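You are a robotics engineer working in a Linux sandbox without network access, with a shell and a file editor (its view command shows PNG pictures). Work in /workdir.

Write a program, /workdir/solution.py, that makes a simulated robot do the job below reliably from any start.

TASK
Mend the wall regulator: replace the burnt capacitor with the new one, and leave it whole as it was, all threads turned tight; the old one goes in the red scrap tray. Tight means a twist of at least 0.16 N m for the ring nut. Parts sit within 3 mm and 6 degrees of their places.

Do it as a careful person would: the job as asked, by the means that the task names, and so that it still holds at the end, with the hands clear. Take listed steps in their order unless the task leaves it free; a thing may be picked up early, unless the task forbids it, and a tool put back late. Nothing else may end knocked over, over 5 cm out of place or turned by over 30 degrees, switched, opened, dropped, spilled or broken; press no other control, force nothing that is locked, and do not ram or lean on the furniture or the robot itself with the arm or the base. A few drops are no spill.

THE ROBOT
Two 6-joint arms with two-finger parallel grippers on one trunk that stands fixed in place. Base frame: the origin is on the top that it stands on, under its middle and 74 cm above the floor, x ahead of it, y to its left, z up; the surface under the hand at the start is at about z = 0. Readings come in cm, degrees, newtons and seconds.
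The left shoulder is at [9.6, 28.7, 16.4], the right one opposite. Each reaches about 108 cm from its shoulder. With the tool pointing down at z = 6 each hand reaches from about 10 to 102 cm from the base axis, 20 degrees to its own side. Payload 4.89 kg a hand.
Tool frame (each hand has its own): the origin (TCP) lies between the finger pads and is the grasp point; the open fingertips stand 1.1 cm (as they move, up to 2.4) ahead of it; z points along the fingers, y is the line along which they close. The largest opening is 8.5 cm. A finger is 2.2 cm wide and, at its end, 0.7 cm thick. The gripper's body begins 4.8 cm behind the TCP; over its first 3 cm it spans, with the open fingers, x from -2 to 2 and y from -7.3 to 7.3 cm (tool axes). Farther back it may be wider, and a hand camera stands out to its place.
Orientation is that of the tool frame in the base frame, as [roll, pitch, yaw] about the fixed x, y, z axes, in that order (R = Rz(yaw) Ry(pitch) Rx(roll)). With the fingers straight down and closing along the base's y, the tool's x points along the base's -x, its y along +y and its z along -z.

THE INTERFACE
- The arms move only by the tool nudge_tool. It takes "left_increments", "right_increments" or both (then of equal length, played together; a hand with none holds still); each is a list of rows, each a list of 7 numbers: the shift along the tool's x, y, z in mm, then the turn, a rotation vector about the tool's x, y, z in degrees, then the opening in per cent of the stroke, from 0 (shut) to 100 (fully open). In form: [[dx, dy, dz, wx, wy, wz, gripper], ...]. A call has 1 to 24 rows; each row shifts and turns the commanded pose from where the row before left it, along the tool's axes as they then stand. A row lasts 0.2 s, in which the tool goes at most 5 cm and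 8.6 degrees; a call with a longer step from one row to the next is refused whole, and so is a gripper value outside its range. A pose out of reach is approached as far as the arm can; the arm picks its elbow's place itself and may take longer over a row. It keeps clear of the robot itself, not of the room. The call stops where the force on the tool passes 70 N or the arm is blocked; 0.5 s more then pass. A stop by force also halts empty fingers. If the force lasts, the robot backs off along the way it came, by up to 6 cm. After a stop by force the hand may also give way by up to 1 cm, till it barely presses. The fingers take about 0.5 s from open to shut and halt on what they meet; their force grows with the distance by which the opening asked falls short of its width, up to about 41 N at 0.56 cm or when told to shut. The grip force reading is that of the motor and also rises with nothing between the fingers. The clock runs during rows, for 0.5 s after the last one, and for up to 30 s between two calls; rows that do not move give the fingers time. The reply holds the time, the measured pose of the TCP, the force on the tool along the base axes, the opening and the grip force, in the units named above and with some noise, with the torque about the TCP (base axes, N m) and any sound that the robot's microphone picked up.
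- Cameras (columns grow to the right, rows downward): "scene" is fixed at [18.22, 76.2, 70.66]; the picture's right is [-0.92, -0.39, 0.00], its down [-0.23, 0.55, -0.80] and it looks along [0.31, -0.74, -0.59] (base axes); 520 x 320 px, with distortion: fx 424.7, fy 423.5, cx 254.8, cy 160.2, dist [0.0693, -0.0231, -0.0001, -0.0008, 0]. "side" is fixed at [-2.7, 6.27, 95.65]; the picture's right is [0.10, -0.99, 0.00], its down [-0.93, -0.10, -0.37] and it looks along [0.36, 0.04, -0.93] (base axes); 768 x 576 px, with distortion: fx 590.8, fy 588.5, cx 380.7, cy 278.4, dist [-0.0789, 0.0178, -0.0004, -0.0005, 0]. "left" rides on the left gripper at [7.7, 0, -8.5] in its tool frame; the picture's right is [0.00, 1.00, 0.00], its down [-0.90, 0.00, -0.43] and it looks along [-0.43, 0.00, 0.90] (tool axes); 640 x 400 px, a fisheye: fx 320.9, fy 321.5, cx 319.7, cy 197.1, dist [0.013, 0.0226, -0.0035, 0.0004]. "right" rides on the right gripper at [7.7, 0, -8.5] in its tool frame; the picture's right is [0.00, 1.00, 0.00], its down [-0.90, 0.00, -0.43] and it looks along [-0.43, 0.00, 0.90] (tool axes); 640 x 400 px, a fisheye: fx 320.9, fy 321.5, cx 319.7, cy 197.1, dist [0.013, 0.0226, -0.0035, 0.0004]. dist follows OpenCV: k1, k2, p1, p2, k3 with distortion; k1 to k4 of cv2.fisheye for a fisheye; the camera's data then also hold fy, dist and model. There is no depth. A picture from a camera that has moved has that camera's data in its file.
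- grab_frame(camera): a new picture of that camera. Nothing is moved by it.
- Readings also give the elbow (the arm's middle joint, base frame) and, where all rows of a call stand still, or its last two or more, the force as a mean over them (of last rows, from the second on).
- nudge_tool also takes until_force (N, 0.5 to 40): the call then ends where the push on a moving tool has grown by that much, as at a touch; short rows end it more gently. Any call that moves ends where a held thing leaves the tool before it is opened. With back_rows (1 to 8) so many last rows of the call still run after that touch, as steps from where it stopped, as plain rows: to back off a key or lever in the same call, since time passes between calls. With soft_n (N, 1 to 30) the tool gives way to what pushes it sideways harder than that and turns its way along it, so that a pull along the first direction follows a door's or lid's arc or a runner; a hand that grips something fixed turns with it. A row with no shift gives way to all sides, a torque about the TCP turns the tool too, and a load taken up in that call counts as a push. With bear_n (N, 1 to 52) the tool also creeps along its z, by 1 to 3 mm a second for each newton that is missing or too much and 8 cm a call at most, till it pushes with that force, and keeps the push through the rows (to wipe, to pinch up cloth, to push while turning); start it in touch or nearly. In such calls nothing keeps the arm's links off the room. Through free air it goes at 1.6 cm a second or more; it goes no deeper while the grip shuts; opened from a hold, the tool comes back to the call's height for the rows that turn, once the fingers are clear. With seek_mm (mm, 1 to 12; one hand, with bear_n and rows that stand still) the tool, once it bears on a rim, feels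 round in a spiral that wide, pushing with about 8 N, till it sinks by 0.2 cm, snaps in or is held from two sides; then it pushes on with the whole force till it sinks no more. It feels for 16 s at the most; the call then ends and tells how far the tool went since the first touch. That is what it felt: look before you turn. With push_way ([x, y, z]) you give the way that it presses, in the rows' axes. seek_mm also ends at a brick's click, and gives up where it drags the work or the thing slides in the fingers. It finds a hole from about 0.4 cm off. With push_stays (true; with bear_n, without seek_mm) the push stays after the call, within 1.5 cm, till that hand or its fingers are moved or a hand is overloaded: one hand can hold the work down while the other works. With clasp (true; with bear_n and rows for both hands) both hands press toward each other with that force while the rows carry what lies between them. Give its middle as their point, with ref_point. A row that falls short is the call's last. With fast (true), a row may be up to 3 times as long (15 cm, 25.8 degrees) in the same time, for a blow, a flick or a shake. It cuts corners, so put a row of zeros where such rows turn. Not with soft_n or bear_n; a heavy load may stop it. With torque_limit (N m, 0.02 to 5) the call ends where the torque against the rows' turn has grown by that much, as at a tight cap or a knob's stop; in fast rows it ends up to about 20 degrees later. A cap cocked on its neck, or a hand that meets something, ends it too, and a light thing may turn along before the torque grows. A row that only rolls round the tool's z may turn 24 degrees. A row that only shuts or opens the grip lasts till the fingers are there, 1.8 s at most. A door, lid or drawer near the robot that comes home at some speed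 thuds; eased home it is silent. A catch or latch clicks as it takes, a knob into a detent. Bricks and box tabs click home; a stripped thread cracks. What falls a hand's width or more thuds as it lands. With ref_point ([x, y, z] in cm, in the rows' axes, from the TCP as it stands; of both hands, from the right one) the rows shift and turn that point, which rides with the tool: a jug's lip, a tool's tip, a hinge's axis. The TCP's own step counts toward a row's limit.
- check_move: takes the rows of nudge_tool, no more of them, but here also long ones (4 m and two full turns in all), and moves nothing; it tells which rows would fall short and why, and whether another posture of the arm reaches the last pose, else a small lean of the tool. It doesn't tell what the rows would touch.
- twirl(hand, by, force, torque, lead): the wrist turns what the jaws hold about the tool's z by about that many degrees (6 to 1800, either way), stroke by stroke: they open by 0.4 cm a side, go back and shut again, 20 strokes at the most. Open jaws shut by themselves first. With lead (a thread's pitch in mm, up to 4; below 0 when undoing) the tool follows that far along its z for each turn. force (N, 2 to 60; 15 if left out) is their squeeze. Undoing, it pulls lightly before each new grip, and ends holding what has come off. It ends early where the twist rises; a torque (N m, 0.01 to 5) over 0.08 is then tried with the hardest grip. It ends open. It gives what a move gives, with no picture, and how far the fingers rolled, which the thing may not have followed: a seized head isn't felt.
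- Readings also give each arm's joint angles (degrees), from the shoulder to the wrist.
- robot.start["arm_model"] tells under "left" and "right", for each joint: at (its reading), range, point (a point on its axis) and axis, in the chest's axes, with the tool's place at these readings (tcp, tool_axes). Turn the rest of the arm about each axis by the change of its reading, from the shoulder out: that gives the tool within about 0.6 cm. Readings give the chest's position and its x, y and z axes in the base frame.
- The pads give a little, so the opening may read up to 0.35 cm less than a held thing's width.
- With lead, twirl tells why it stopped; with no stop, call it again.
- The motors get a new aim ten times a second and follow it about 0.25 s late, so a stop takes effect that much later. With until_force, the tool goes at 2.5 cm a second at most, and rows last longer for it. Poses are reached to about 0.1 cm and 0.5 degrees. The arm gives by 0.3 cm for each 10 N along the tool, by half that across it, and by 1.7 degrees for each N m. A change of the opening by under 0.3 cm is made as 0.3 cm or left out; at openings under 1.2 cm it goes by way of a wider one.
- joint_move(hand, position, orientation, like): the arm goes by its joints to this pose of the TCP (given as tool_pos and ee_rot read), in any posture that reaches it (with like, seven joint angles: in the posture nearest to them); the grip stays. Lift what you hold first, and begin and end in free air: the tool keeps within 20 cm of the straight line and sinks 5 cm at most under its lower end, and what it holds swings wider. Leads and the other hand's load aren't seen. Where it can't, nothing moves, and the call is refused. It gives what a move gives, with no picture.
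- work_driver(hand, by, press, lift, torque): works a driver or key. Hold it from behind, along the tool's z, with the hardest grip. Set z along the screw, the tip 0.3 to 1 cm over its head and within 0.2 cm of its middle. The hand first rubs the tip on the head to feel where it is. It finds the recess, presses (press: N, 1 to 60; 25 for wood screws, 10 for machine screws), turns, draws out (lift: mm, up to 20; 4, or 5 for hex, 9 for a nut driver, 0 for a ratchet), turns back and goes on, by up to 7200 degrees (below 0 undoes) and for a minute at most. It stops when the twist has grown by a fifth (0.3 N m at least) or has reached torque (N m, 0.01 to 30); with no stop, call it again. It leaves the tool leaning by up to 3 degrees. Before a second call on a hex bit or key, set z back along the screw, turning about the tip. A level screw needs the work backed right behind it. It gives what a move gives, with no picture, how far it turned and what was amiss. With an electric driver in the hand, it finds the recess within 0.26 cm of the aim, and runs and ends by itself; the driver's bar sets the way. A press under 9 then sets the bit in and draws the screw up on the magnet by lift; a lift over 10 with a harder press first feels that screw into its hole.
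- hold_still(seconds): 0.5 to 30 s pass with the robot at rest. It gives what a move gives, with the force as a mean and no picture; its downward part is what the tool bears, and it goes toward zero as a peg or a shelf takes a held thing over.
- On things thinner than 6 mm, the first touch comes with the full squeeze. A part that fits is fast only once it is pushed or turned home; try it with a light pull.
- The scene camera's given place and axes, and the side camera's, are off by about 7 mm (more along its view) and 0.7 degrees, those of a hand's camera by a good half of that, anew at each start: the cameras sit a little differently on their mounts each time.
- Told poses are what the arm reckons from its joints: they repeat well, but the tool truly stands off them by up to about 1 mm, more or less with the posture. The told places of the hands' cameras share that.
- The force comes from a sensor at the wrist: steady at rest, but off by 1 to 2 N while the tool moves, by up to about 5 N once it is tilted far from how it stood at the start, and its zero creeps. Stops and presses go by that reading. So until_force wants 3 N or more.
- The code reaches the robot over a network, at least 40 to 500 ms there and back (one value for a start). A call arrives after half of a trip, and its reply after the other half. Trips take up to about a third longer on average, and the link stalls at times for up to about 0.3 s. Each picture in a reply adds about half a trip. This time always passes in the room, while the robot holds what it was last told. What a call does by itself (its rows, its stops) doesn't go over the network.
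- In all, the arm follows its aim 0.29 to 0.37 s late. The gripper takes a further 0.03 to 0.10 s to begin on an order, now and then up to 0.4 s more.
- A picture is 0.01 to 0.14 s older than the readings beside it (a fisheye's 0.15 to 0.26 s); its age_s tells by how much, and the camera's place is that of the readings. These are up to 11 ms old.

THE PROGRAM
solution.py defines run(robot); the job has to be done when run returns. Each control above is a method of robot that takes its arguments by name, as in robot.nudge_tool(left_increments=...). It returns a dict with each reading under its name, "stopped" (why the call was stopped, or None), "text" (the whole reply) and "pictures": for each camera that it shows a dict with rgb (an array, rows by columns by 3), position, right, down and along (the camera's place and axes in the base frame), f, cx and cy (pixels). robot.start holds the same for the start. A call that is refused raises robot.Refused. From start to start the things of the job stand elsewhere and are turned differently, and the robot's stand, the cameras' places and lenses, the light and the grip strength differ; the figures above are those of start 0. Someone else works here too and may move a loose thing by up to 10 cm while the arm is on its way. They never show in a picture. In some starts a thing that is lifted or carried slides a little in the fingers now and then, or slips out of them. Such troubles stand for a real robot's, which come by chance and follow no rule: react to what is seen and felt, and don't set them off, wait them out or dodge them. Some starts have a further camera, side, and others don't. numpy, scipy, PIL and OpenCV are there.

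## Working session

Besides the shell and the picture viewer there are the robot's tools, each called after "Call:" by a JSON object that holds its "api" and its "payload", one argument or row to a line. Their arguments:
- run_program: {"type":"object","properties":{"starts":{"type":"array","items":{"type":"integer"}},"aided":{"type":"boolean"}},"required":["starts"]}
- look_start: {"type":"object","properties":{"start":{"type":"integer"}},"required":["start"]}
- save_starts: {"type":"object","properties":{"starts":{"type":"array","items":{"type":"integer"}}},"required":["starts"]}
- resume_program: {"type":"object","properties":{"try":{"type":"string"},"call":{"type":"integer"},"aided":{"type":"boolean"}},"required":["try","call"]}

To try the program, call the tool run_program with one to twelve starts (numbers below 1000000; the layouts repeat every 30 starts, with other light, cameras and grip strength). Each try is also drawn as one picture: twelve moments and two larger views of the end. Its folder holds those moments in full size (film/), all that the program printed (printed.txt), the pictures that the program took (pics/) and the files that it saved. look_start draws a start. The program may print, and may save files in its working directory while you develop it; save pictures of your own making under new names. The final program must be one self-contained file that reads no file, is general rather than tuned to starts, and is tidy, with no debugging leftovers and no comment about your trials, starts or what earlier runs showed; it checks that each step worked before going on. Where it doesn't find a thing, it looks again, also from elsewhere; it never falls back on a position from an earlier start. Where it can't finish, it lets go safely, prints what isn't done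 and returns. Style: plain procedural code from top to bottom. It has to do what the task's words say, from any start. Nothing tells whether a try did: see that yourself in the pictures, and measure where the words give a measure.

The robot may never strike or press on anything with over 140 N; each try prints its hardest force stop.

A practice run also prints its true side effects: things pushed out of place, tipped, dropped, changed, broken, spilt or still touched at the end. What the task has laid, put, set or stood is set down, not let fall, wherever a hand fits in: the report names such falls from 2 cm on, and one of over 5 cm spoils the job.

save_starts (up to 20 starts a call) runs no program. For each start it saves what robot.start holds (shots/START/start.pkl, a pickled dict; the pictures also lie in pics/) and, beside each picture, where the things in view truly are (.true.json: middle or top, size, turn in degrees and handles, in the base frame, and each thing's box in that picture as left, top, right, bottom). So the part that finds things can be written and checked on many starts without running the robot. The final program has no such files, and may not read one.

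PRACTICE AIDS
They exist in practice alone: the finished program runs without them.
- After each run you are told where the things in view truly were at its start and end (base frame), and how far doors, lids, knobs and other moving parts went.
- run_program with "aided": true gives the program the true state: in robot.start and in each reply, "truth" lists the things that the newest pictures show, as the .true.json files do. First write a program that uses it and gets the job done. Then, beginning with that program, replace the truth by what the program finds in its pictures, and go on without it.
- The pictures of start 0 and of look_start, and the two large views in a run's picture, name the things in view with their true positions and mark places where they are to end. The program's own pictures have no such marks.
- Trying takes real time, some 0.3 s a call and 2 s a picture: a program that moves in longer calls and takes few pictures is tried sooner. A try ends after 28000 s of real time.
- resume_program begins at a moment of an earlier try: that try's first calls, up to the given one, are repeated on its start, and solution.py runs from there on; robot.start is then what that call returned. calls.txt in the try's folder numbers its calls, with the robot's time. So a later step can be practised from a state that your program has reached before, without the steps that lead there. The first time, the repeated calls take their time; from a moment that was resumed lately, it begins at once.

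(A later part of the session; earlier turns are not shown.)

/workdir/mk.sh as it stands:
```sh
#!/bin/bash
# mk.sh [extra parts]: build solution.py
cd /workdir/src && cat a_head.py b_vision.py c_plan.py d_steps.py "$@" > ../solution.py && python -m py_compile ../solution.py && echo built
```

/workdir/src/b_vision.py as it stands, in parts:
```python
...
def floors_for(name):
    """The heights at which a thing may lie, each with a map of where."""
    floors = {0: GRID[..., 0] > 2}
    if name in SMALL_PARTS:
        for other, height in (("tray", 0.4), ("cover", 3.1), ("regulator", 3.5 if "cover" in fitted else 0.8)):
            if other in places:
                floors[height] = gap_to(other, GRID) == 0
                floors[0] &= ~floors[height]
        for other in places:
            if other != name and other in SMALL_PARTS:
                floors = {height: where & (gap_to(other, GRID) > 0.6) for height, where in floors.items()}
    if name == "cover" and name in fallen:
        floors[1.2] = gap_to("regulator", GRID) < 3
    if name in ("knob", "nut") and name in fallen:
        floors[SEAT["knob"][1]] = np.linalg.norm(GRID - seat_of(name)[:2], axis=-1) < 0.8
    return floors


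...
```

```bash
cd /workdir && cat src/d_steps.py
```

```text
# ---------------------------------------------------------------- handling things

def take(hand, name, place, grasp):
    pose, width = grasp_pose(name, place, *grasp), grasp_width(name, grasp[0])
    close_on(hand, pose, width, name, spare_opening(name, pose, width))
    if name == "regulator":
        job.setdefault("home", place)
    lift_off(hand, name, grasp)


def fetch(name, targets, hands, tilts=(0,)):
    """Look at a loose thing and pick it up. Returns the hand and the target, or None if no grasp serves."""
    for _ in range(3):
        plan = plan_grasp(name, places[name], targets(), hands, tilts)
        if not plan:
            return None
        hand, (turn, _), _ = plan
        look(hand, name, places[name][3] + turn)
        plan = plan_grasp(name, places[name], targets(), [hand], tilts)
        if plan:
            take(hand, name, places[name], plan[1])
            return hand, plan[2]
    return None


def bring(name, targets):
    """Bring a loose thing to the first of the targets that a hand can serve."""
    fetched = fetch(name, targets, [job["worker"], OTHER[job["worker"]]], (0, 20, -20, 35, -35))
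    if not fetched:
        raise Mishap(f"no hand can move the {name}")
    set_down(*fetched)


def is_handy(name, place):
    """Whether the working hand can take a part up from here, and the steadying hand stays clear of it."""
    hand, site = job["worker"], places["regulator"]
    partner = arm_shape(OTHER[hand], steadying_pose(site, "nut"))[0]
    if np.linalg.norm(partner[CAMERA_BALL, :2] - place[:2]) < 4 + max(SIZE[name]) / 2:
        return False
    poses = [grasp_pose(name, np.array([*place[:3], site[3]]), turn, 0) for turn in (0, 45, -45)]
    return all(clearance(hand, at_height(pose, height), partner) > 1 for pose in poses for height in (pose[2], HOVER))


def parking(name, yaw):
    """Free and handy places near the regulator."""
    free = free_places(name, [yaw], along(places["regulator"], 5, 0))
    return list(islice((place for place in free if is_handy(name, place)), 20))


def park(hand):
    """Set the held thing down: a part beside the regulator if there is room, else on the nearest free place."""
    name, partner = held[hand], partner_of(hand)
    here = pose_of(hand)[:4] - [0, 0, 0, job["grasp"][0]]
    yaws = here[3] + np.array([0, 45, -45, 90, -90])
    handy = (place for yaw in yaws if name != "regulator" for place in parking(name, yaw)[:8])
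    for place in chain(handy, free_places(name, yaws, here)[:300]):
        if room_at(hand, grasp_pose(name, place, *job["grasp"]), name, partner) > 0.5:
            return set_down(hand, place)
    raise Mishap(f"there is no room to put the {name} down")


def free_hands():
    """Put down what is held and draw both hands up."""
    for hand in (job["worker"], OTHER[job["worker"]]):
        if hand in held:
            park(hand)
        let_go(hand)


def make_room_round(name):
    """Where the fingers cannot get at a thing, move the small parts away that lie next to it."""
    for other in SMALL_PARTS:
        if other != name and other in places and gap_to(name, places[other]) < 4:
            if not plan_grasp(name, places[name], [places[name]], list(SIDE)):
                bring(other, lambda: parking(other, places["regulator"][3]))


def rolling_hand(name, place):
    """A hand that has room to turn a part over at this place, or None."""
    poses = [grasp_pose(name, place, 0, tilt) for tilt in ROLL_TILTS[::3]]
    for hand in (job["worker"], OTHER[job["worker"]]):
        partner = partner_of(hand)
        crosses_stop = np.ptp([unwound(hand, pose)[3] for pose in poses]) > 1
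        if not crosses_stop and all(room_at(hand, pose, name, partner) > 0.7 for pose in poses):
            return hand
    return None


def roll_over(name, quarters):
    """Turn a part over on the bench by quarter turns, about the line along which the fingers close."""
    def spots():
        free = free_places(name, range(0, 360, 30), places[name])
        return list(islice((place for place in free if rolling_hand(name, place)), 30))

    def ways():
        turns = range(0, 360, 30 if size_of(name)[0] == size_of(name)[1] else 180)
        options = [places[name] + [0, 0, 0, turn] for turn in turns]
        roomy = places[name][2] == 0 and spare_room(name, places[name]) > -1
        return [place for place in options if roomy and rolling_hand(name, place)]

    if not ways():
        size = size_of(name)
        bring(name, spots)
        look(job["worker"], name, places[name][3])
        if size_of(name) != size:
            return
    if not ways():
        raise Mishap(f"there is no room to turn the {name} over")
    place = ways()[0]
    hand, width = rolling_hand(name, place), grasp_width(name, 0)
    fallen.add(name)
    for quarter in range(quarters):
        length, _, height = size_of(name)
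        spot = along(place, np.clip(length / 2 - 1.1, -0.3, 0.2), 0)
        leans = [grasp_pose(name, spot, 0, tilt) for tilt in ROLL_TILTS]
        if quarter == 0:
            close_on(hand, leans[0], width, name)
        else:
            glide(hand, [at_height(pose, pose[2] + 0.3) for pose in leans[::-1]])
            feel_down(hand, leans[0])
            pinch(hand, width, name)
        lift_off(hand, name, (0, 0))
        grip = tool_axes(leans[0]).T @ (leans[0][:3] - along(place, 0, height / 2)[:3])
        pivot = along(place, 0, np.hypot(length, height) / 2 + 0.8)[:3]
        swing = [np.array([*(pivot + tool_axes(pose) @ grip), *pose[3:]]) for pose in leans]
        glide(hand, swing)
        feel_down(hand, at_height(swing[-1], swing[-1][2] - pivot[2] + length / 2 - 0.3), gentle=1.0)
        places[held.pop(hand)], lying[name] = place, (height, width, length)
        set_jaws(hand, width + 1.2)
    let_go(hand)


def put_right(name):
    """Find a thing that got away; stand a part up and bring it where it is out of the way and handy."""
    hand, parked = job["worker"], name in ("regulator", "tray", "burnt capacitor")
    for _ in range(7):
        look(hand, name, pose_of(hand)[3])
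        place = places[name]
        if name == "nut" and np.linalg.norm((place - seat_of(name))[:2]) < 1:      # it has caught on its thread
            del places[name]
            fitted.add(name)
            job["nut raised"] = THREAD_LENGTH
            return fallen.discard(name)
        make_room_round(name)
        if name in lying and lying[name] != ASKEW and name != "burnt capacitor":
            roll_over(name, 2 if lying[name] == SIZE[name] else 1)
        elif parked or (place[2] == 0 and spare_room(name, place) > -2 and is_handy(name, place)):
            return fallen.discard(name)
        else:
            bring(name, lambda: parking(name, places["regulator"][3]))
            parked = True
    raise Mishap(f"the {name} does not stand upright")


def steady(part):
    """Pinch the regulator anew with the other hand, for work on a part, and bear down on it."""
    hand, width = OTHER[job["worker"]], SIZE["regulator"][1]
    pose = steadying_pose(places["regulator"], part)
    if job["steadying"] == hand:
        set_jaws(hand, width + 1.4)
        if feel_down(hand, pose):
            raise Mishap("the fingers met something beside the regulator")
        pinch(hand, width, "regulator")
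    else:
        close_on(hand, pose, width, "regulator")
        job["steadying"] = hand
    if part == "nut":
        nudge(hand, [row(hand)] * 3, bear_n=8, push_way=list(tool_axes(pose).T @ -UP), push_stays=True)


def look_at_regulator():
    return look(job["worker"], "regulator", places["regulator"][3])


def steady_for_nut():
    """Hold the regulator down, and see that it lies as the steadying hand took it to."""
    steady("nut")
    before = places["regulator"]
    look_at_regulator()
    if np.linalg.norm((places["regulator"] - before)[:2]) > 1:
        raise Mishap("the regulator has been moved")


def settle_regulator():
    """Have the regulator where both hands can work on it, seen from close by the working hand."""
    for moves in range(3):
        if "site" in job:
            look_at_regulator()
            if is_near(places["regulator"], job["site"]):
                return
        if is_work_site(places["regulator"], 0 if moves or mounts else 1.5):
            job["worker"] = "right" if wrap(places["regulator"][3]) < 0 else "left"
            if job["worker"] not in mounts:
                calibrate(job["worker"])
            look_at_regulator()
            if is_work_site(places["regulator"], -0.3):
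                job["site"] = places["regulator"]
                return
        free_hands()
        bring("regulator", work_sites)
    raise Mishap("there is no place where both hands can work")


def fetch_part(name):
    """Pick a loose part up with the working hand, so that it can go to its seat."""
    for _ in range(2):
        if fetch(name, lambda: [seat_of(name)], [job["worker"]]):
            if name in lying:
                put_back(job["worker"])
                fallen.add(name)
                raise Mishap(f"the {name} is not upright")
            return
        let_go(OTHER[job["worker"]])
        bring(name, lambda: parking(name, places["regulator"][3]))
        settle_regulator()
    raise Mishap(f"the {name} is out of the working hand's reach")


def insert(hand, above=0.0):
    """Lower the held part till it rests this far above its seat, feeling for the way in where it stops short.

    Returns False if nothing takes the part there."""
    name = held[hand]
    goal = grasp_pose(name, seat_of(name) + [0, 0, above, 0], *job["grasp"])
    carry(hand, goal)
    if not feel_down(hand, at_height(goal, goal[2] - 0.35), gentle=2.2):
        return False
    if pose_of(hand)[2] > goal[2] + 0.2:
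        nudge(hand, [row(hand)] * 3, bear_n=10)
    for _ in range(2):
        if pose_of(hand)[2] > goal[2] + 0.45:
            nudge(hand, [row(hand)] * 3, bear_n=8, seek_mm=4)
    if pose_of(hand)[2] > goal[2] + 0.45:
        raise Mishap(f"the {name} stops {pose_of(hand)[2] - goal[2]:.1f} cm above its seat")
    return True


def fit_part(name, above=0.0):
    """Bring a loose part to its seat and draw the hand off it."""
    hand = job["worker"]
    fetch_part(name)
    if not insert(hand, above):
        raise Mishap(f"the {name} does not meet its seat")
    fitted.add(name)
    let_go(hand, spare=1.0)


def reject(name, fault):
    """Take a badly fitted part for one that has to be found and fitted anew."""
    fitted.discard(name)
    fallen.add(name)
    places[name] = seat_of(name)
    raise Mishap(f"the {name} {fault}")


def press_home(name, spot, force):
    """Press on a fitted part with the shut fingertips, and make sure by touch that its top is at the right height."""
    hand, top = job["worker"], SEAT[name][1] + SIZE[name][2]
    goal = np.array([*along(places["regulator"], spot, top + tip_reach(0))[:3], pose_of(hand)[3], 0])
    set_jaws(hand, 0)
    travel(hand, at_height(goal, max(HOVER, goal[2] + 2)))
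    if feel_down(hand, at_height(goal, goal[2] - 0.5), gentle=1.5) and pose_of(hand)[2] < goal[2] + 0.8:
        nudge(hand, [row(hand)] * 8, bear_n=force)
    excess = pose_of(hand)[2] - goal[2]
    glide(hand, [at_height(goal, max(HOVER, goal[2] + 2 + force / 25))], step=2)
    if abs(excess) > 0.22:
        reject(name, f"is {excess:.1f} cm off its height")


def wind(hand, degrees, **options):
    """Turn the held nut clockwise, following its thread."""
    count = int(np.ceil(abs(degrees) / 24))
    rows = [row(hand, (0, 0, THREAD_PITCH * degrees / 360 / count), (0, 0, degrees / count))] * count
    stopped = nudge(hand, rows, **options)["stopped"]
    if not stopped:
        job["nut raised"] -= THREAD_PITCH * degrees / 360
    return stopped


def nut_pose(turn):
    return grasp_pose("nut", seat_of("nut") + [0, 0, max(job["nut raised"], 0.05), 0], turn, 0)


def regrip_nut(hand, turn):
    """Open the fingers, roll the hand back to this turn against the regulator and grip the nut again."""
    degrees = wrap(pose_of(hand)[3] - places["regulator"][3]) - turn
    count = max(1, int(np.ceil(abs(degrees) / 24)))
    jaws[hand] = SIZE["nut"][0] + 1
    rows = [row(hand)] + [row(hand, turn=(0, 0, degrees / count))] * count
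    rows += [row(hand, (0, 0, aims[hand][0][2] - nut_pose(turn)[2]))]
    jaws[hand] = 0
    nudge(hand, rows + [row(hand)])
    if abs(reading(hand, "gripper_width") - SIZE["nut"][0]) > 0.3:
        raise Mishap("the fingers lost the nut")


def draw_nut_tight(hand):
    """Twist the gripped nut up to its torque. Returns whether it took that torque almost at once."""
    reply = job["reading"] = job["robot"].twirl(hand=hand, by=2 * SWING, force=40, torque=TIGHT, lead=10 * THREAD_PITCH)
    aims[hand], jaws[hand] = measured(hand), reading(hand, "gripper_width")
    job["nut raised"] -= THREAD_PITCH * reply["fingers rolled"] / 360
    return "rose to the torque" in (reply["stopped"] or "") and reply["fingers rolled"] < 25


# ---------------------------------------------------------------- the steps of the job

def pull_knob():
    if "knob" in fitted:
        settle_regulator()
        steady("knob")
        hand = job["worker"]
        take(hand, "knob", along(places["regulator"], SEAT["knob"][0] + 0.15, SEAT["knob"][1]), (0, 20))
        start = pose_of(hand)
        if glide(hand, [at_height(start, start[2] + 3)], step=0.2, until_force=40)["stopped"]:
            if pose_of(hand)[2] < start[2] + 2:
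                put_back(hand)
                raise Mishap("the knob does not come off")
        park(hand)


def undo_nut():
    if "nut" in fitted:
        if job["steadying"] is None:
            settle_regulator()
        hand = job["worker"]
        steady_for_nut()
        close_on(hand, nut_pose(-SWING), SIZE["nut"][0], "nut", spare=1.2)
        for _ in range(22):
            wind(hand, -2 * SWING)
            pose = pose_of(hand)
            if job["nut raised"] > THREAD_LENGTH:
                job["nut raised"] = THREAD_LENGTH + 0.01
                if not glide(hand, [at_height(pose, pose[2] + 1.5)], step=0.15, until_force=5)["stopped"]:
                    lift_off(hand, "nut", (SWING, 0))
                    park(hand)
                    break
                glide(hand, [pose], step=0.2)
            regrip_nut(hand, -SWING)
        else:
            raise Mishap("the nut does not come off")
    free_hands()


def lift_cover():
    if "cover" in fitted:
        settle_regulator()
        take(job["worker"], "cover", seat_of("cover"), (0, 0))
        park(job["worker"])


def tray_spots():
    tray = places["tray"]
    return [along(tray, shift, 0.4) + [0, 0, 0, turn] for shift in (0, 1.2, -1.2) for turn in range(0, 360, 90)]


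def scrap_burnt_capacitor():
    name, hands = "burnt capacitor", [job["worker"], OTHER[job["worker"]]]
    plan = plan_grasp(name, seat_of(name) if name in fitted else places[name], tray_spots(), hands, turns=(0, 180))
    hand = plan[0] if plan else job["worker"]
    if name in fitted:
        look(hand, "tray", pose_of(hand)[3])
        settle_regulator()
        plan = plan_grasp(name, seat_of(name), tray_spots(), hands, turns=(0, 180))
        hand = plan[0] if plan else job["worker"]
        take(hand, name, seat_of(name), plan[1] if plan else (0, 0))
        if plan:
            set_down(hand, plan[2])
        else:
            park(hand)
    for _ in range(3):
        if not notice(look(hand, "tray", pose_of(hand)[3]), name):
            look(hand, name, pose_of(hand)[3])
        if places[name][2] > 0 and gap_to("tray", places[name]) == 0:
            return
        bring(name, tray_spots)
    raise Mishap("the burnt capacitor is not in the tray")


def seat_new_capacitor():
    name = "new capacitor"
    settle_regulator()
    if name not in fitted:
        fit_part(name)
    press_home(name, SEAT[name][0], 20)
    view = look_at_regulator()
    place, _, support = fit_outline(view, "yellow", SIZE[name], seat_of(name))
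    if support < 0.4 or np.linalg.norm((place - seat_of(name))[:2]) > 0.35:
        reject(name, "is not in its socket")


def put_cover_on():
    settle_regulator()
    if "cover" not in fitted:
        fit_part("cover")
    press_home("cover", -1, 15)


def start_nut():
    """Set the nut on its thread. One that the thread does not take lies upside down and is turned over."""
    hand = job["worker"]
    fetch_part("nut")
    job["grasp"] = SWING, 0
    if job["steadying"] is None or not insert(hand, THREAD_LENGTH):
        inverted = job["steadying"] is not None
        park(hand)
        let_go(OTHER[hand])
        if inverted:
            roll_over("nut", 2)
        raise Mishap("the thread does not take the nut")
    fitted.add(held.pop(hand))
    job["nut raised"] = THREAD_LENGTH


def tighten_nut():
    """Run the nut down, then tighten it till it stays tight when the regulator is let go and held anew."""
    settle_regulator()
    steady_for_nut()
    hand = job["worker"]
    if "nut" in fitted:
        close_on(hand, nut_pose(SWING), SIZE["nut"][0], "nut", spare=1.2)
    else:
        start_nut()
    while job["nut raised"] > 0.15 and not wind(hand, 2 * SWING, torque_limit=0.15):
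        regrip_nut(hand, SWING)
    tight_in_a_row = 0
    for _ in range(16):
        regrip_nut(hand, SWING)
        tight_in_a_row = tight_in_a_row + 1 if draw_nut_tight(hand) else 0
        if tight_in_a_row == 3:
            break
        steady("nut")
    else:
        raise Mishap("the nut does not come up tight")
    let_go(hand)
    if job["nut raised"] > 0.25:
        undo_nut()
        raise Mishap("the nut bound before it was down")
    let_go(OTHER[hand])


def push_knob_on():
    settle_regulator()
    hand = job["worker"]
    if "knob" not in fitted:
        job["snapped"] = False
        fit_part("knob", 0.12)
    for _ in range(5):
        askew = knob_skew(look_at_regulator())
        if askew is not None and abs(askew) > 2.5:
            pose = grasp_pose("knob", seat_of("knob") + [0, 0, 0.3, 0], np.clip(askew / 2, -60, 60), 0)
            close_on(hand, pose, SIZE["knob"][0], "knob", spare=1.2)
            glide(hand, [pose_of(hand) - [0, 0, 0, np.clip(askew, -120, 120), 0]])
            let_go(hand, spare=1.0)
        elif job.get("knob pressed") and job["snapped"] and askew is not None:
            return
        else:
            press_home("knob", SEAT["knob"][0], 52)
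            job["knob pressed"] = True
    raise Mishap("the knob does not snap home with its pointer at OFF")


def put_regulator_back():
    if "home" in job:
        if not is_near(places["regulator"], job["home"]):
            bring("regulator", lambda: [job["home"]])
        look(job["worker"], "regulator", pose_of(job["worker"])[3])
        if not is_near(places["regulator"], job["home"]):
            raise Mishap("the regulator is not where it was")


def attempt(title, step):
    """Carry out a step; where it goes wrong, clear up and try again. Returns whether it was done."""
    for failures in range(7):
        try:
            if failures:
                free_hands()
            for name in sorted(fallen.intersection(places)):
                put_right(name)
            step()
            print("done:", title)
            return True
        except (Mishap, job["robot"].Refused) as trouble:
            print(f"{title}: {trouble}")
    return False


def withdraw():
    free_hands()
    for hand in SIDE:
        rest(hand)


def run(robot):
    job.update(robot=robot, reading=robot.start, steadying=None, worker="right", snapped=False)
    job.update({"nut raised": 0.0, "bare": np.ones(GRID.shape[:2], bool), "tall": np.full((*GRID.shape[:2], 1), 99.0)})
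    jaws.update(left=STROKE, right=STROKE)
    aims.update({hand: measured(hand) for hand in SIDE})
    fitted.update(("knob", "nut", "cover", "burnt capacitor"))
    steps = [("find the things", survey),
             ("pull the knob off", pull_knob),
             ("undo the ring nut", undo_nut),
             ("lift the cover off", lift_cover),
             ("put the burnt capacitor in the tray", scrap_burnt_capacitor),
             ("seat the new capacitor", seat_new_capacitor),
             ("put the cover on", put_cover_on),
             ("tighten the ring nut", tighten_nut),
             ("push the knob on", push_knob_on),
             ("put the regulator back", put_regulator_back),
             ("make sure of the scrap", scrap_burnt_capacitor)]
    for number, (title, step) in enumerate(steps):
        if not attempt(title, step):
            print("not done:", "; ".join(title for title, _ in steps[number:]))
            break
    fallen.clear()
    if not attempt("draw the hands clear", withdraw):
        print("not done: draw the hands clear")
```

```bash
cd /workdir && sed -i 's/floors = {0: GRID\[..., 0\] > 2}/floors = {0: GRID[..., 0] > -1}/' src/b_vision.py && grep -n "floors = {0" src/b_vision.py && ./mk.sh && (time python dry.py 2>&1 | tail -35) && ./mk.sh && wc -l solution.py && cp solution.py final_061.py
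```

```text
190:    floors = {0: GRID[..., 0] > -1}
built
0 cpu 3 sim 525 pics 26 least 2.0  12 
1 cpu 5 sim 585 pics 29 least 0.5  16 
2 cpu 3 sim 526 pics 26 least 1.2  12 
3 cpu 12 sim 619 pics 31 least 0.4  18 
4 cpu 5 sim 585 pics 29 least 1.0  16 
5 cpu 5 sim 566 pics 29 least 1.2  16 
6 cpu 5 sim 562 pics 29 least 1.3  16 
7 cpu 5 sim 584 pics 29 least 1.6  16 
8 cpu 6 sim 571 pics 29 least 0.3  16 
9 cpu 7 sim 567 pics 29 least 0.9  16 
10 cpu 12 sim 638 pics 31 least 0.6  18 
11 cpu 3 sim 520 pics 26 least 1.6  12 
12 cpu 5 sim 579 pics 29 least 2.5  16 
13 cpu 7 sim 579 pics 29 least 0.8  16 
14 cpu 9 sim 578 pics 29 least 1.4  16 
15 cpu 4 sim 569 pics 29 least 1.7  16 
16 cpu 4 sim 549 pics 28 least 2.3  14 
17 cpu 5 sim 584 pics 29 least 1.0  16 
18 cpu 5 sim 575 pics 29 least 0.6  16 
19 cpu 3 sim 534 pics 26 least 0.3  12 
20 cpu 3 sim 536 pics 26 least 0.7  12 
21 cpu 3 sim 523 pics 26 least 2.2  12 
22 cpu 3 sim 521 pics 26 least 2.1  12 
23 cpu 6 sim 575 pics 29 least -0.1  16 
24 cpu 11 sim 590 pics 29 least 0.6  16 
25 cpu 5 sim 570 pics 29 least 1.6  16 
26 cpu 5 sim 560 pics 29 least 0.9  16 
27 cpu 4 sim 571 pics 29 least 0.9  16 
28 cpu 4 sim 537 pics 26 least 1.8  12 
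29 cpu 3 sim 528 pics 26 least 0.6  12 
built
1588 solution.py
real	2m44.720s
user	2m39.650s
sys	0m0.645s
```

Call:
{"api": "run_program", "payload": {
  "starts": [240,241,242,243,244,245,246,247,248,249,250,251]
}}

```text
start 240: the program ran to its end; ended at 764 s after 303 calls; force stops 0; side effects: none; picture: runs/061_start240/film.png
truly, at the start (base frame, cm): regulator base middle [27.1, 13.0, 2.8], turned -134.0 degrees; new capacitor middle [30.3, -0.6, 1.1], turned -117.0 degrees; regulator cover middle [27.1, 13.0, 1.9], turned -134.0 degrees; ring nut middle [25.5, 11.4, 3.9], turned -134.0 degrees; speed knob middle [25.5, 11.4, 5.4], turned -134.0 degrees; red scrap tray top [26.0, -12.0, 0.4], turned -90.0 degrees; regulator leaflet middle [53.6, 6.0, 13.3], turned -98.0 degrees; scrap tray middle [26.0, -12.0, 1.3], turned -90.0 degrees
truly, at the end (base frame, cm): regulator base middle [26.8, 13.0, 2.8], turned -134.0 degrees; new capacitor middle [28.4, 14.6, 1.9], turned -133.0 degrees; regulator cover middle [26.9, 13.0, 1.9], turned -134.0 degrees; ring nut middle [25.3, 11.5, 3.9], turned -46.0 degrees; speed knob middle [25.3, 11.5, 5.4], turned -133.0 degrees; burnt capacitor middle [26.0, -11.7, 1.5], turned 90.0 degrees; red scrap tray top [26.0, -12.0, 0.4], turned -90.0 degrees; regulator leaflet middle [53.6, 6.0, 13.3], turned -98.0 degrees
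done: find the things
done: pull the knob off
done: undo the ring nut
done: lift the cover off
done: put the burnt capacitor in the tray
done: seat the new capacitor
put the cover on: the cover stops 0.6 cm above its seat
done: put the cover on
done: tighten the ring nut
done: push the knob on
done: put the regulator back
done: make sure of the scrap
done: draw the hands clear

start 241: the program ran to its end; ended at 683 s after 319 calls; force stops 0; side effects: none; picture: runs/061_start241/film.png
truly, at the start (base frame, cm): regulator base middle [13.2, -0.1, 2.8], turned -7.0 degrees; new capacitor middle [32.5, -3.2, 1.1], turned 91.0 degrees; regulator cover middle [13.2, -0.1, 1.9], turned -7.0 degrees; ring nut middle [15.4, -0.4, 3.9], turned -7.0 degrees; speed knob middle [15.4, -0.4, 5.4], turned -7.0 degrees; red scrap tray top [35.3, 13.1, 0.4], turned 103.0 degrees; regulator leaflet middle [56.4, 18.3, 13.3], turned -78.0 degrees
truly, at the end (base frame, cm): regulator base middle [13.2, 0.4, 2.8], turned -7.0 degrees; new capacitor middle [11.0, 0.6, 1.9], turned -7.0 degrees; regulator cover middle [13.2, 0.4, 1.9], turned -7.0 degrees; ring nut middle [15.4, 0.1, 3.9], turned 23.0 degrees; speed knob middle [15.4, 0.1, 5.4], turned -7.0 degrees; burnt capacitor middle [35.3, 13.3, 1.5], turned 103.0 degrees; red scrap tray top [35.3, 13.1, 0.4], turned 103.0 degrees; regulator leaflet middle [56.4, 18.3, 13.3], turned -78.0 degrees
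done: find the things
done: pull the knob off
done: undo the ring nut
done: lift the cover off
done: put the burnt capacitor in the tray
done: seat the new capacitor
done: put the cover on
done: tighten the ring nut
done: push the knob on
done: put the regulator back
done: make sure of the scrap
done: draw the hands clear

start 242: the program ran to its end; ended at 672 s after 285 calls; force stops 0; side effects: none; picture: runs/061_start242/film.png
truly, at the start (base frame, cm): regulator base middle [32.4, 12.7, 2.8], turned -106.0 degrees; new capacitor middle [31.0, -2.4, 1.1], turned -44.0 degrees; regulator cover middle [32.4, 12.7, 1.9], turned -106.0 degrees; ring nut middle [31.8, 10.6, 3.9], turned -106.0 degrees; speed knob middle [31.8, 10.6, 5.4], turned -106.0 degrees; red scrap tray top [16.9, 9.8, 0.4], turned 79.0 degrees; regulator leaflet middle [55.6, 8.0, 13.3], turned -87.0 degrees
truly, at the end (base frame, cm): regulator base middle [33.1, 12.3, 2.8], turned -107.0 degrees; new capacitor middle [33.8, 14.4, 1.9], turned -107.0 degrees; regulator cover middle [33.1, 12.3, 1.9], turned -107.0 degrees; ring nut middle [32.5, 10.2, 3.9], turned -90.0 degrees; speed knob middle [32.5, 10.2, 5.4], turned -107.0 degrees; burnt capacitor middle [17.0, 9.8, 1.5], turned 169.0 degrees; red scrap tray top [16.9, 9.8, 0.4], turned 79.0 degrees; regulator leaflet middle [55.6, 8.0, 13.3], turned -87.0 degrees
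done: find the things
done: pull the knob off
done: undo the ring nut
done: lift the cover off
done: put the burnt capacitor in the tray
done: seat the new capacitor
done: put the cover on
done: tighten the ring nut
done: push the knob on
done: put the regulator back
done: make sure of the scrap
done: draw the hands clear

start 243: the program ran to its end; ended at 791 s after 366 calls; force stops 0; side effects: none; picture: runs/061_start243/film.png
truly, at the start (base frame, cm): regulator base middle [14.8, 10.7, 2.8], turned -159.0 degrees; new capacitor middle [10.0, 18.5, 1.1], turned 75.0 degrees; regulator cover middle [14.8, 10.7, 1.9], turned -159.0 degrees; ring nut middle [12.7, 10.0, 3.9], turned -159.0 degrees; speed knob middle [12.7, 10.0, 5.4], turned -159.0 degrees; red scrap tray top [22.7, -5.0, 0.4], turned -92.0 degrees; regulator leaflet middle [41.3, 21.7, 13.3], turned -89.0 degrees; scrap tray middle [22.7, -5.0, 1.3], turned -92.0 degrees
truly, at the end (base frame, cm): regulator base middle [29.4, -19.5, 2.8], turned 136.0 degrees; new capacitor middle [31.0, -21.1, 1.9], turned 136.0 degrees; regulator cover middle [29.5, -19.5, 2.0], turned 136.0 degrees; ring nut middle [27.8, -18.0, 4.0], turned -64.0 degrees; speed knob middle [24.6, 5.4, 0.8], turned 135.0 degrees; burnt capacitor middle [22.7, -5.0, 1.5], turned 88.0 degrees; red scrap tray top [22.7, -5.0, 0.4], turned -93.0 degrees; regulator leaflet middle [41.3, 21.7, 13.3], turned -89.0 degrees
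done: find the things
done: pull the knob off
done: undo the ring nut
done: lift the cover off
done: put the burnt capacitor in the tray
done: seat the new capacitor
done: put the cover on
tighten the ring nut: the nut slipped out of the left hand
tighten the ring nut: the fingers did not close on the nut
tighten the ring nut: the fingers lost the nut
tighten the ring nut: the fingers did not close on the nut
tighten the ring nut: the fingers did not close on the nut
tighten the ring nut: the fingers did not close on the nut
tighten the ring nut: the fingers did not close on the nut
not done: tighten the ring nut; push the knob on; put the regulator back; make sure of the scrap
done: draw the hands clear

start 244: the program ran to its end; ended at 742 s after 311 calls; force stops 0; side effects: none; picture: runs/061_start244/film.png
truly, at the start (base frame, cm): regulator base middle [23.5, 4.7, 2.8], turned -15.0 degrees; new capacitor middle [18.2, 12.6, 1.1], turned 131.0 degrees; regulator cover middle [23.5, 4.7, 1.9], turned -15.0 degrees; ring nut middle [25.6, 4.1, 3.9], turned -15.0 degrees; speed knob middle [25.6, 4.1, 5.4], turned -15.0 degrees; red scrap tray top [31.0, -12.0, 0.4], turned -90.0 degrees; regulator leaflet middle [53.0, 24.1, 13.3], turned -89.0 degrees; scrap tray middle [31.0, -12.0, 1.3], turned -90.0 degrees
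truly, at the end (base frame, cm): regulator base middle [23.3, 4.4, 2.8], turned -14.0 degrees; new capacitor middle [21.1, 5.0, 1.9], turned -14.0 degrees; regulator cover middle [23.3, 4.4, 1.9], turned -14.0 degrees; ring nut middle [25.4, 3.9, 3.9], turned -13.0 degrees; speed knob middle [25.4, 3.9, 5.4], turned -14.0 degrees; burnt capacitor middle [31.1, -12.1, 1.5], turned 90.0 degrees; red scrap tray top [31.0, -12.0, 0.4], turned -90.0 degrees; regulator leaflet middle [53.0, 24.1, 13.3], turned -89.0 degrees
done: find the things
done: pull the knob off
done: undo the ring nut
done: lift the cover off
done: put the burnt capacitor in the tray
done: seat the new capacitor
done: put the cover on
done: tighten the ring nut
done: push the knob on
done: put the regulator back
done: make sure of the scrap
done: draw the hands clear

start 245: the program ran to its end; ended at 792 s after 361 calls; force stops 0; side effects: none; picture: runs/061_start245/film.png
truly, at the start (base frame, cm): regulator base middle [27.3, 10.6, 2.8], turned -93.0 degrees; new capacitor middle [18.7, 10.1, 1.1], turned -144.0 degrees; regulator cover middle [27.3, 10.6, 1.9], turned -93.0 degrees; ring nut middle [27.2, 8.4, 3.9], turned -93.0 degrees; speed knob middle [27.2, 8.4, 5.4], turned -93.0 degrees; red scrap tray top [20.0, -12.2, 0.4], turned -180.0 degrees; regulator leaflet middle [53.6, 7.1, 13.3], turned -76.0 degrees
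truly, at the end (base frame, cm): regulator base middle [27.4, 10.1, 2.8], turned -94.0 degrees; new capacitor middle [27.6, 12.3, 1.9], turned -94.0 degrees; regulator cover middle [27.4, 10.1, 1.9], turned -94.0 degrees; ring nut middle [27.3, 7.9, 3.9], turned -100.0 degrees; speed knob middle [27.3, 7.9, 5.4], turned -96.0 degrees; burnt capacitor middle [20.0, -12.2, 1.5], turned 0.0 degrees; red scrap tray top [20.0, -12.2, 0.4], turned -180.0 degrees; regulator leaflet middle [53.6, 7.1, 13.3], turned -76.0 degrees
done: find the things
done: pull the knob off
done: undo the ring nut
done: lift the cover off
done: put the burnt capacitor in the tray
done: seat the new capacitor
done: put the cover on
tighten the ring nut: the nut slipped out of the right hand
done: tighten the ring nut
done: push the knob on
done: put the regulator back
done: make sure of the scrap
done: draw the hands clear

start 246: the program ran to its end; ended at 657 s after 316 calls; force stops 0; side effects: none; picture: runs/061_start246/film.png
truly, at the start (base frame, cm): regulator base middle [19.9, 9.2, 2.8], turned -83.0 degrees; new capacitor middle [23.9, 21.5, 1.1], turned -165.0 degrees; regulator cover middle [19.9, 9.2, 1.9], turned -83.0 degrees; ring nut middle [20.2, 7.1, 3.9], turned -83.0 degrees; speed knob middle [20.2, 7.1, 5.4], turned -83.0 degrees; red scrap tray top [23.7, -7.9, 0.4], turned -164.0 degrees; regulator leaflet middle [46.7, 23.3, 13.3], turned -71.0 degrees; scrap tray middle [23.7, -7.9, 1.3], turned -164.0 degrees
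truly, at the end (base frame, cm): regulator base middle [20.0, 9.2, 2.8], turned -83.0 degrees; new capacitor middle [19.8, 11.4, 1.9], turned -82.0 degrees; regulator cover middle [20.1, 9.2, 1.9], turned -83.0 degrees; ring nut middle [20.3, 7.0, 3.9], turned -79.0 degrees; speed knob middle [20.3, 7.0, 5.4], turned -82.0 degrees; burnt capacitor middle [23.9, -7.8, 1.5], turned 16.0 degrees; red scrap tray top [23.7, -7.9, 0.4], turned -164.0 degrees; regulator leaflet middle [46.7, 23.3, 13.3], turned -71.0 degrees
done: find the things
done: pull the knob off
done: undo the ring nut
done: lift the cover off
done: put the burnt capacitor in the tray
done: seat the new capacitor
done: put the cover on
done: tighten the ring nut
done: push the knob on
done: put the regulator back
done: make sure of the scrap
done: draw the hands clear

start 247: the program ran to its end; ended at 639 s after 312 calls; force stops 0; side effects: none; picture: runs/061_start247/film.png
truly, at the start (base frame, cm): regulator base middle [29.3, 15.5, 2.8], turned -31.0 degrees; new capacitor middle [30.2, -2.1, 1.1], turned -23.0 degrees; regulator cover middle [29.3, 15.5, 1.9], turned -31.0 degrees; ring nut middle [31.2, 14.4, 3.9], turned -31.0 degrees; speed knob middle [31.2, 14.4, 5.4], turned -31.0 degrees; red scrap tray top [26.0, -12.0, 0.4], turned -90.0 degrees; regulator leaflet middle [54.9, 4.3, 13.3], turned -91.0 degrees; scrap tray middle [26.0, -12.0, 1.3], turned -90.0 degrees
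truly, at the end (base frame, cm): regulator base middle [29.4, 15.6, 2.8], turned -31.0 degrees; new capacitor middle [27.5, 16.8, 1.9], turned -31.0 degrees; regulator cover middle [29.4, 15.6, 1.9], turned -31.0 degrees; ring nut middle [31.3, 14.5, 3.9], turned 77.0 degrees; speed knob middle [31.3, 14.5, 5.4], turned -32.0 degrees; burnt capacitor middle [26.0, -12.1, 1.5], turned 90.0 degrees; red scrap tray top [26.0, -12.0, 0.4], turned -90.0 degrees
done: find the things
done: pull the knob off
done: undo the ring nut
done: lift the cover off
done: put the burnt capacitor in the tray
done: seat the new capacitor
done: put the cover on
done: tighten the ring nut
done: push the knob on
done: put the regulator back
done: make sure of the scrap
done: draw the hands clear

start 248: the program ran to its end; ended at 680 s after 333 calls; force stops 0; side effects: none; picture: runs/061_start248/film.png
truly, at the start (base frame, cm): regulator base middle [21.3, 20.3, 2.8], turned -66.0 degrees; new capacitor middle [39.1, 18.5, 1.1], turned -169.0 degrees; regulator cover middle [21.3, 20.3, 1.9], turned -66.0 degrees; ring nut middle [22.2, 18.3, 3.9], turned -66.0 degrees; speed knob middle [22.2, 18.3, 5.4], turned -66.0 degrees; red scrap tray top [21.7, 1.2, 0.4], turned 100.0 degrees; regulator leaflet middle [56.4, 18.8, 13.3], turned -95.0 degrees; scrap tray middle [21.7, 1.2, 1.3], turned 100.0 degrees
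truly, at the end (base frame, cm): regulator base middle [21.2, 20.3, 2.8], turned -66.0 degrees; new capacitor middle [20.3, 22.3, 1.9], turned -66.0 degrees; regulator cover middle [21.2, 20.4, 1.9], turned -66.0 degrees; ring nut middle [22.1, 18.3, 3.9], turned -12.0 degrees; speed knob middle [22.1, 18.3, 5.4], turned -66.0 degrees; burnt capacitor middle [21.8, 1.0, 1.5], turned 100.0 degrees; red scrap tray top [21.7, 1.2, 0.4], turned 100.0 degrees; regulator leaflet middle [56.4, 18.8, 13.3], turned -95.0 degrees
done: find the things
done: pull the knob off
done: undo the ring nut
done: lift the cover off
done: put the burnt capacitor in the tray
done: seat the new capacitor
put the cover on: the fingers did not close on the cover
done: put the cover on
done: tighten the ring nut
done: push the knob on
done: put the regulator back
done: make sure of the scrap
done: draw the hands clear

start 249: the program ran to its end; ended at 719 s after 340 calls; force stops 0; side effects: none; picture: runs/061_start249/film.png
truly, at the start (base frame, cm): regulator base middle [10.8, -9.9, 2.8], turned -104.0 degrees; new capacitor middle [23.4, 12.1, 1.1], turned 87.0 degrees; regulator cover middle [10.8, -9.9, 1.9], turned -104.0 degrees; ring nut middle [10.3, -12.1, 3.9], turned -104.0 degrees; speed knob middle [10.3, -12.1, 5.4], turned -104.0 degrees; red scrap tray top [28.4, -7.5, 0.4], turned -89.0 degrees; regulator leaflet middle [58.8, 7.1, 13.3], turned -88.0 degrees; scrap tray middle [28.4, -7.5, 1.3], turned -89.0 degrees
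truly, at the end (base frame, cm): regulator base middle [10.6, -10.7, 2.8], turned -104.0 degrees; new capacitor middle [11.2, -8.5, 1.9], turned -104.0 degrees; regulator cover middle [10.6, -10.6, 1.9], turned -104.0 degrees; ring nut middle [10.1, -12.8, 3.9], turned -64.0 degrees; speed knob middle [10.1, -12.8, 5.4], turned -106.0 degrees; burnt capacitor middle [29.1, -7.7, 1.5], turned 90.0 degrees; red scrap tray top [29.3, -7.6, 0.4], turned -90.0 degrees
done: find the things
done: pull the knob off
done: undo the ring nut
done: lift the cover off
done: put the burnt capacitor in the tray
seat the new capacitor: the fingers did not close on the new capacitor
done: seat the new capacitor
done: put the cover on
done: tighten the ring nut
done: push the knob on
done: put the regulator back
done: make sure of the scrap
done: draw the hands clear

start 250: the program ran to its end; ended at 753 s after 351 calls; force stops 0; side effects: none; picture: runs/061_start250/film.png
truly, at the start (base frame, cm): regulator base middle [14.5, 18.8, 2.8], turned -154.0 degrees; new capacitor middle [7.0, 9.0, 1.1], turned 158.0 degrees; regulator cover middle [14.5, 18.8, 1.9], turned -154.0 degrees; ring nut middle [12.5, 17.9, 3.9], turned -154.0 degrees; speed knob middle [12.5, 17.9, 5.4], turned -154.0 degrees; red scrap tray top [17.0, -3.8, 0.4], turned 102.0 degrees; regulator leaflet middle [45.5, 22.5, 13.3], turned -92.0 degrees; scrap tray middle [17.0, -3.8, 1.3], turned 102.0 degrees
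truly, at the end (base frame, cm): regulator base middle [14.4, 18.6, 2.8], turned -154.0 degrees; new capacitor middle [16.4, 19.6, 1.9], turned -154.0 degrees; regulator cover middle [14.5, 18.6, 1.9], turned -154.0 degrees; ring nut middle [12.4, 17.7, 3.9], turned -119.0 degrees; speed knob middle [12.4, 17.7, 5.4], turned -154.0 degrees; burnt capacitor middle [16.9, -3.9, 1.5], turned 102.0 degrees; red scrap tray top [17.0, -3.8, 0.4], turned 102.0 degrees; regulator leaflet middle [45.5, 22.5, 13.3], turned -92.0 degrees
done: find the things
done: pull the knob off
done: undo the ring nut
done: lift the cover off
done: put the burnt capacitor in the tray
done: seat the new capacitor
done: put the cover on
done: tighten the ring nut
done: push the knob on
done: put the regulator back
done: make sure of the scrap
done: draw the hands clear

start 251: the program ran to its end; ended at 588 s after 276 calls; force stops 0; side effects: none; picture: runs/061_start251/film.png
truly, at the start (base frame, cm): regulator base middle [37.3, -10.2, 2.8], turned -89.0 degrees; new capacitor middle [29.3, 14.7, 1.1], turned -134.0 degrees; regulator cover middle [37.3, -10.2, 1.9], turned -89.0 degrees; ring nut middle [37.4, -12.4, 3.9], turned -89.0 degrees; speed knob middle [37.4, -12.4, 5.4], turned -89.0 degrees; red scrap tray top [19.5, -15.4, 0.4], turned -58.0 degrees; regulator leaflet middle [57.9, 6.7, 13.3], turned -86.0 degrees
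truly, at the end (base frame, cm): regulator base middle [38.0, -10.3, 2.8], turned -88.0 degrees; new capacitor middle [37.9, -8.2, 1.9], turned -88.0 degrees; regulator cover middle [38.0, -10.4, 1.9], turned -89.0 degrees; ring nut middle [38.1, -12.5, 3.9], turned -35.0 degrees; speed knob middle [38.1, -12.5, 5.4], turned -88.0 degrees; burnt capacitor middle [19.5, -15.3, 1.5], turned 122.0 degrees; red scrap tray top [19.5, -15.4, 0.4], turned -58.0 degrees
done: find the things
done: pull the knob off
done: undo the ring nut
done: lift the cover off
done: put the burnt capacitor in the tray
done: seat the new capacitor
done: put the cover on
done: tighten the ring nut
done: push the knob on
done: put the regulator back
done: make sure of the scrap
done: draw the hands clear
```

```bash
cd /workdir && ls runs/061_start243 runs/061_start243/pics | head -80 && wc -l runs/061_start243/calls.txt && tail -110 runs/061_start243/calls.txt | cut -c1-220
```

```text
runs/061_start243:
calls.txt
film
film.png
pics
printed.txt
solution.py

runs/061_start243/pics:
000_left.json
000_left.png
000_right.json
000_right.png
000_scene.json
000_scene.png
000_side.json
000_side.png
006_left.json
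006_left.png
011_right.json
011_right.png
016_right.json
016_right.png
037_left.json
037_left.png
041_left.json
041_left.png
044_left.json
044_left.png
048_left.json
048_left.png
051_left.json
051_left.png
055_left.json
055_left.png
083_left.json
083_left.png
136_left.json
136_left.png
151_left.json
151_left.png
154_left.json
154_left.png
169_left.json
169_left.png
172_left.json
172_left.png
180_left.json
180_left.png
195_left.json
195_left.png
199_left.json
199_left.png
219_left.json
219_left.png
222_left.json
222_left.png
226_left.json
226_left.png
246_left.json
246_left.png
255_left.json
255_left.png
259_left.json
259_left.png
276_left.json
276_left.png
279_left.json
279_left.png
284_left.json
284_left.png
293_left.json
293_left.png
296_left.json
296_left.png
299_left.json
299_left.png
308_left.json
308_left.png
312_left.json
366 runs/061_start243/calls.txt
257 518.1 s grab_frame
258 523.7 s nudge_tool
259 528.4 s nudge_tool
260 532.3 s nudge_tool
261 534.3 s nudge_tool
262 535.8 s nudge_tool
263 536.0 s check_move
264 541.5 s nudge_tool
265 541.6 s grab_frame
266 542.2 s check_move
267 542.3 s check_move
268 545.4 s nudge_tool
269 545.6 s grab_frame
270 546.2 s check_move
271 547.6 s nudge_tool
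272 551.6 s nudge_tool
273 553.1 s nudge_tool
274 553.6 s check_move
275 554.8 s nudge_tool
276 560.3 s nudge_tool
277 563.5 s nudge_tool
278 565.1 s nudge_tool
279 567.5 s nudge_tool
280 571.2 s nudge_tool
281 572.5 s nudge_tool
282 574.0 s nudge_tool
283 578.0 s nudge_tool
284 579.3 s nudge_tool
285 581.0 s nudge_tool
286 585.6 s nudge_tool
287 585.9 s check_move
288 591.5 s nudge_tool
289 591.7 s grab_frame
290 597.3 s nudge_tool
291 602.1 s nudge_tool
292 606.1 s nudge_tool
293 608.1 s nudge_tool
294 609.5 s nudge_tool
295 609.8 s check_move
296 615.2 s nudge_tool
297 615.4 s grab_frame
298 619.0 s nudge_tool
299 621.2 s nudge_tool
300 622.7 s nudge_tool
301 624.0 s nudge_tool
302 625.3 s nudge_tool
303 629.4 s nudge_tool
304 630.7 s nudge_tool
305 632.4 s nudge_tool
306 637.0 s nudge_tool
307 637.2 s check_move
308 642.9 s nudge_tool
309 643.1 s grab_frame
310 648.7 s nudge_tool
311 653.4 s nudge_tool
312 657.3 s nudge_tool
313 659.3 s nudge_tool
314 660.8 s nudge_tool
315 661.0 s check_move
316 666.5 s nudge_tool
317 666.6 s grab_frame
318 670.5 s nudge_tool
319 672.8 s nudge_tool
320 674.1 s nudge_tool
321 675.4 s nudge_tool
322 676.7 s nudge_tool
323 680.6 s nudge_tool
324 681.9 s nudge_tool
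325 683.5 s nudge_tool
326 688.2 s nudge_tool
327 688.4 s check_move
328 694.1 s nudge_tool
329 694.3 s grab_frame
330 700.1 s nudge_tool
331 704.8 s nudge_tool
332 708.8 s nudge_tool
333 710.7 s nudge_tool
334 712.2 s nudge_tool
335 712.4 s check_move
336 717.9 s nudge_tool
337 718.1 s grab_frame
338 721.9 s nudge_tool
339 724.2 s nudge_tool
340 725.5 s nudge_tool
341 726.8 s nudge_tool
342 728.0 s nudge_tool
343 732.0 s nudge_tool
344 733.2 s nudge_tool
345 734.9 s nudge_tool
346 739.6 s nudge_tool
347 739.8 s check_move
348 745.3 s nudge_tool
349 745.5 s grab_frame
350 751.0 s nudge_tool
351 755.7 s nudge_tool
352 759.7 s nudge_tool
353 761.7 s nudge_tool
354 763.2 s nudge_tool
355 763.4 s check_move
356 768.9 s nudge_tool
357 769.0 s grab_frame
358 772.8 s nudge_tool
359 775.1 s nudge_tool
360 776.6 s nudge_tool
361 777.9 s nudge_tool
362 779.1 s nudge_tool
363 783.0 s nudge_tool
364 784.3 s nudge_tool
365 786.0 s nudge_tool
366 790.7 s nudge_tool
```

View /workdir/runs/061_start243/film.png

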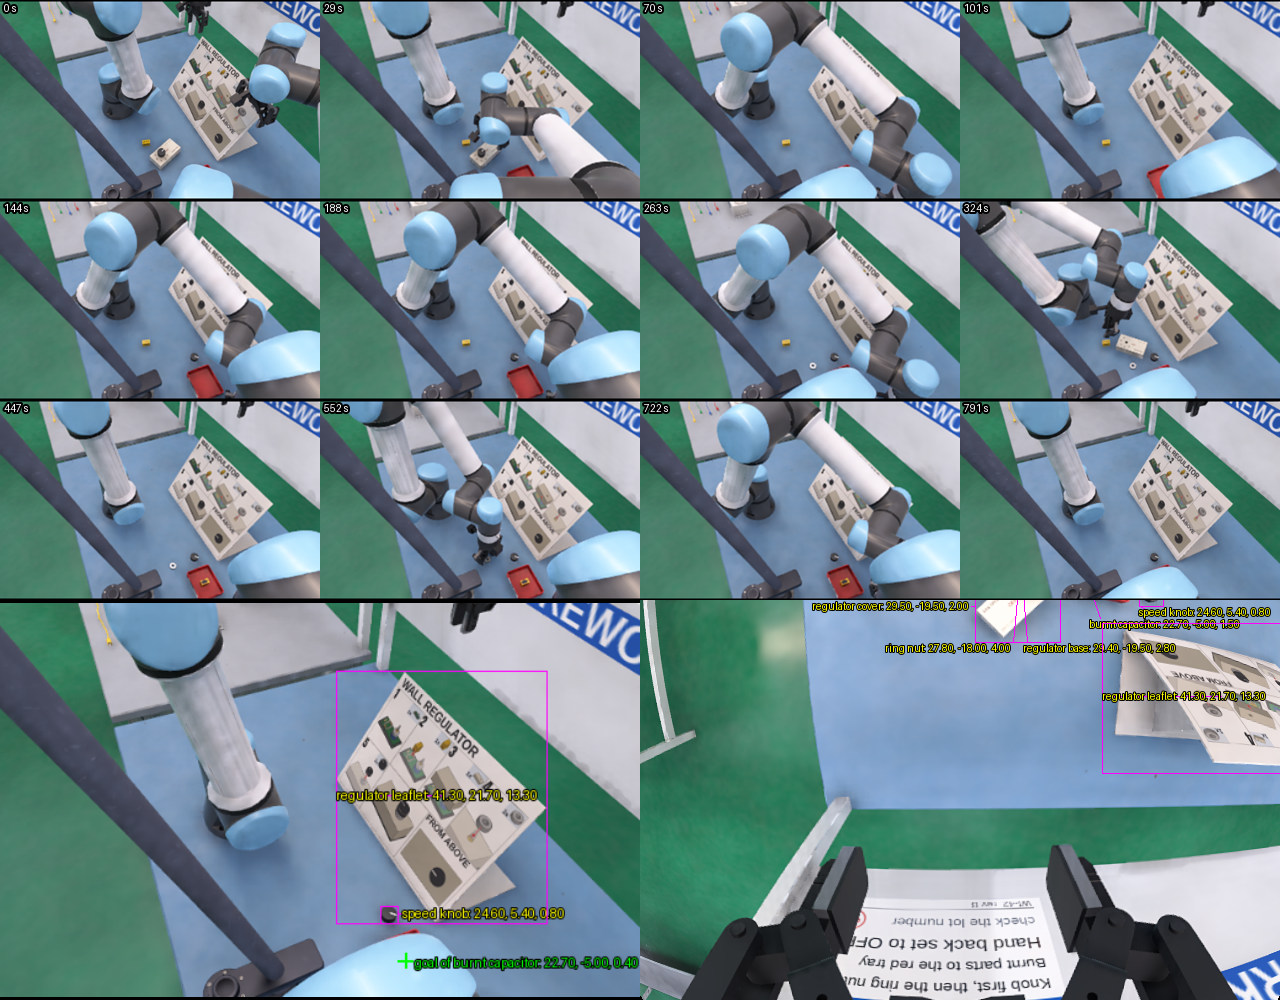

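```bash
cd /workdir && ls runs/061_start243/pics | grep png | tail -22 && python - <<'E'
from PIL import Image, ImageDraw
import glob
fs=sorted(glob.glob('runs/061_start243/pics/*.png'))[-18:]
W=Image.new('RGB',(4*400,5*280))
for i,f in enumerate(fs):
    im=Image.open(f).convert('RGB').crop((120,20,520,300))
    ImageDraw.Draw(im).text((3,3),f.split('/')[-1],fill=(255,255,0))
    W.paste(im,((i%4)*400,(i//4)*280))
W.save('v/t.png')
E
sed -n 225,260p runs/061_start243/calls.txt
```

```text
219_left.png
222_left.png
226_left.png
246_left.png
255_left.png
259_left.png
276_left.png
279_left.png
284_left.png
293_left.png
296_left.png
299_left.png
308_left.png
312_left.png
334_left.png
343_left.png
355_left.png
364_left.png
377_left.png
385_left.png
398_left.png
407_left.png
225 467.9 s nudge_tool
226 470.3 s nudge_tool
227 471.6 s nudge_tool
228 473.1 s nudge_tool
229 476.8 s nudge_tool
230 478.1 s nudge_tool
231 479.9 s nudge_tool
232 484.6 s nudge_tool
233 484.8 s check_move
234 488.7 s nudge_tool
235 488.9 s grab_frame
236 490.1 s check_move
237 492.0 s nudge_tool
238 492.1 s grab_frame
239 494.0 s check_move
240 494.1 s check_move
241 496.6 s nudge_tool
242 496.8 s grab_frame
243 498.4 s check_move
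244 499.7 s nudge_tool
245 503.7 s nudge_tool
246 505.0 s nudge_tool
247 506.3 s nudge_tool
248 508.0 s nudge_tool
249 508.2 s check_move
250 510.2 s nudge_tool
251 510.4 s grab_frame
252 511.6 s check_move
253 513.6 s nudge_tool
254 513.8 s grab_frame
255 514.8 s check_move
256 517.9 s nudge_tool
257 518.1 s grab_frame
258 523.7 s nudge_tool
259 528.4 s nudge_tool
260 532.3 s nudge_tool
```

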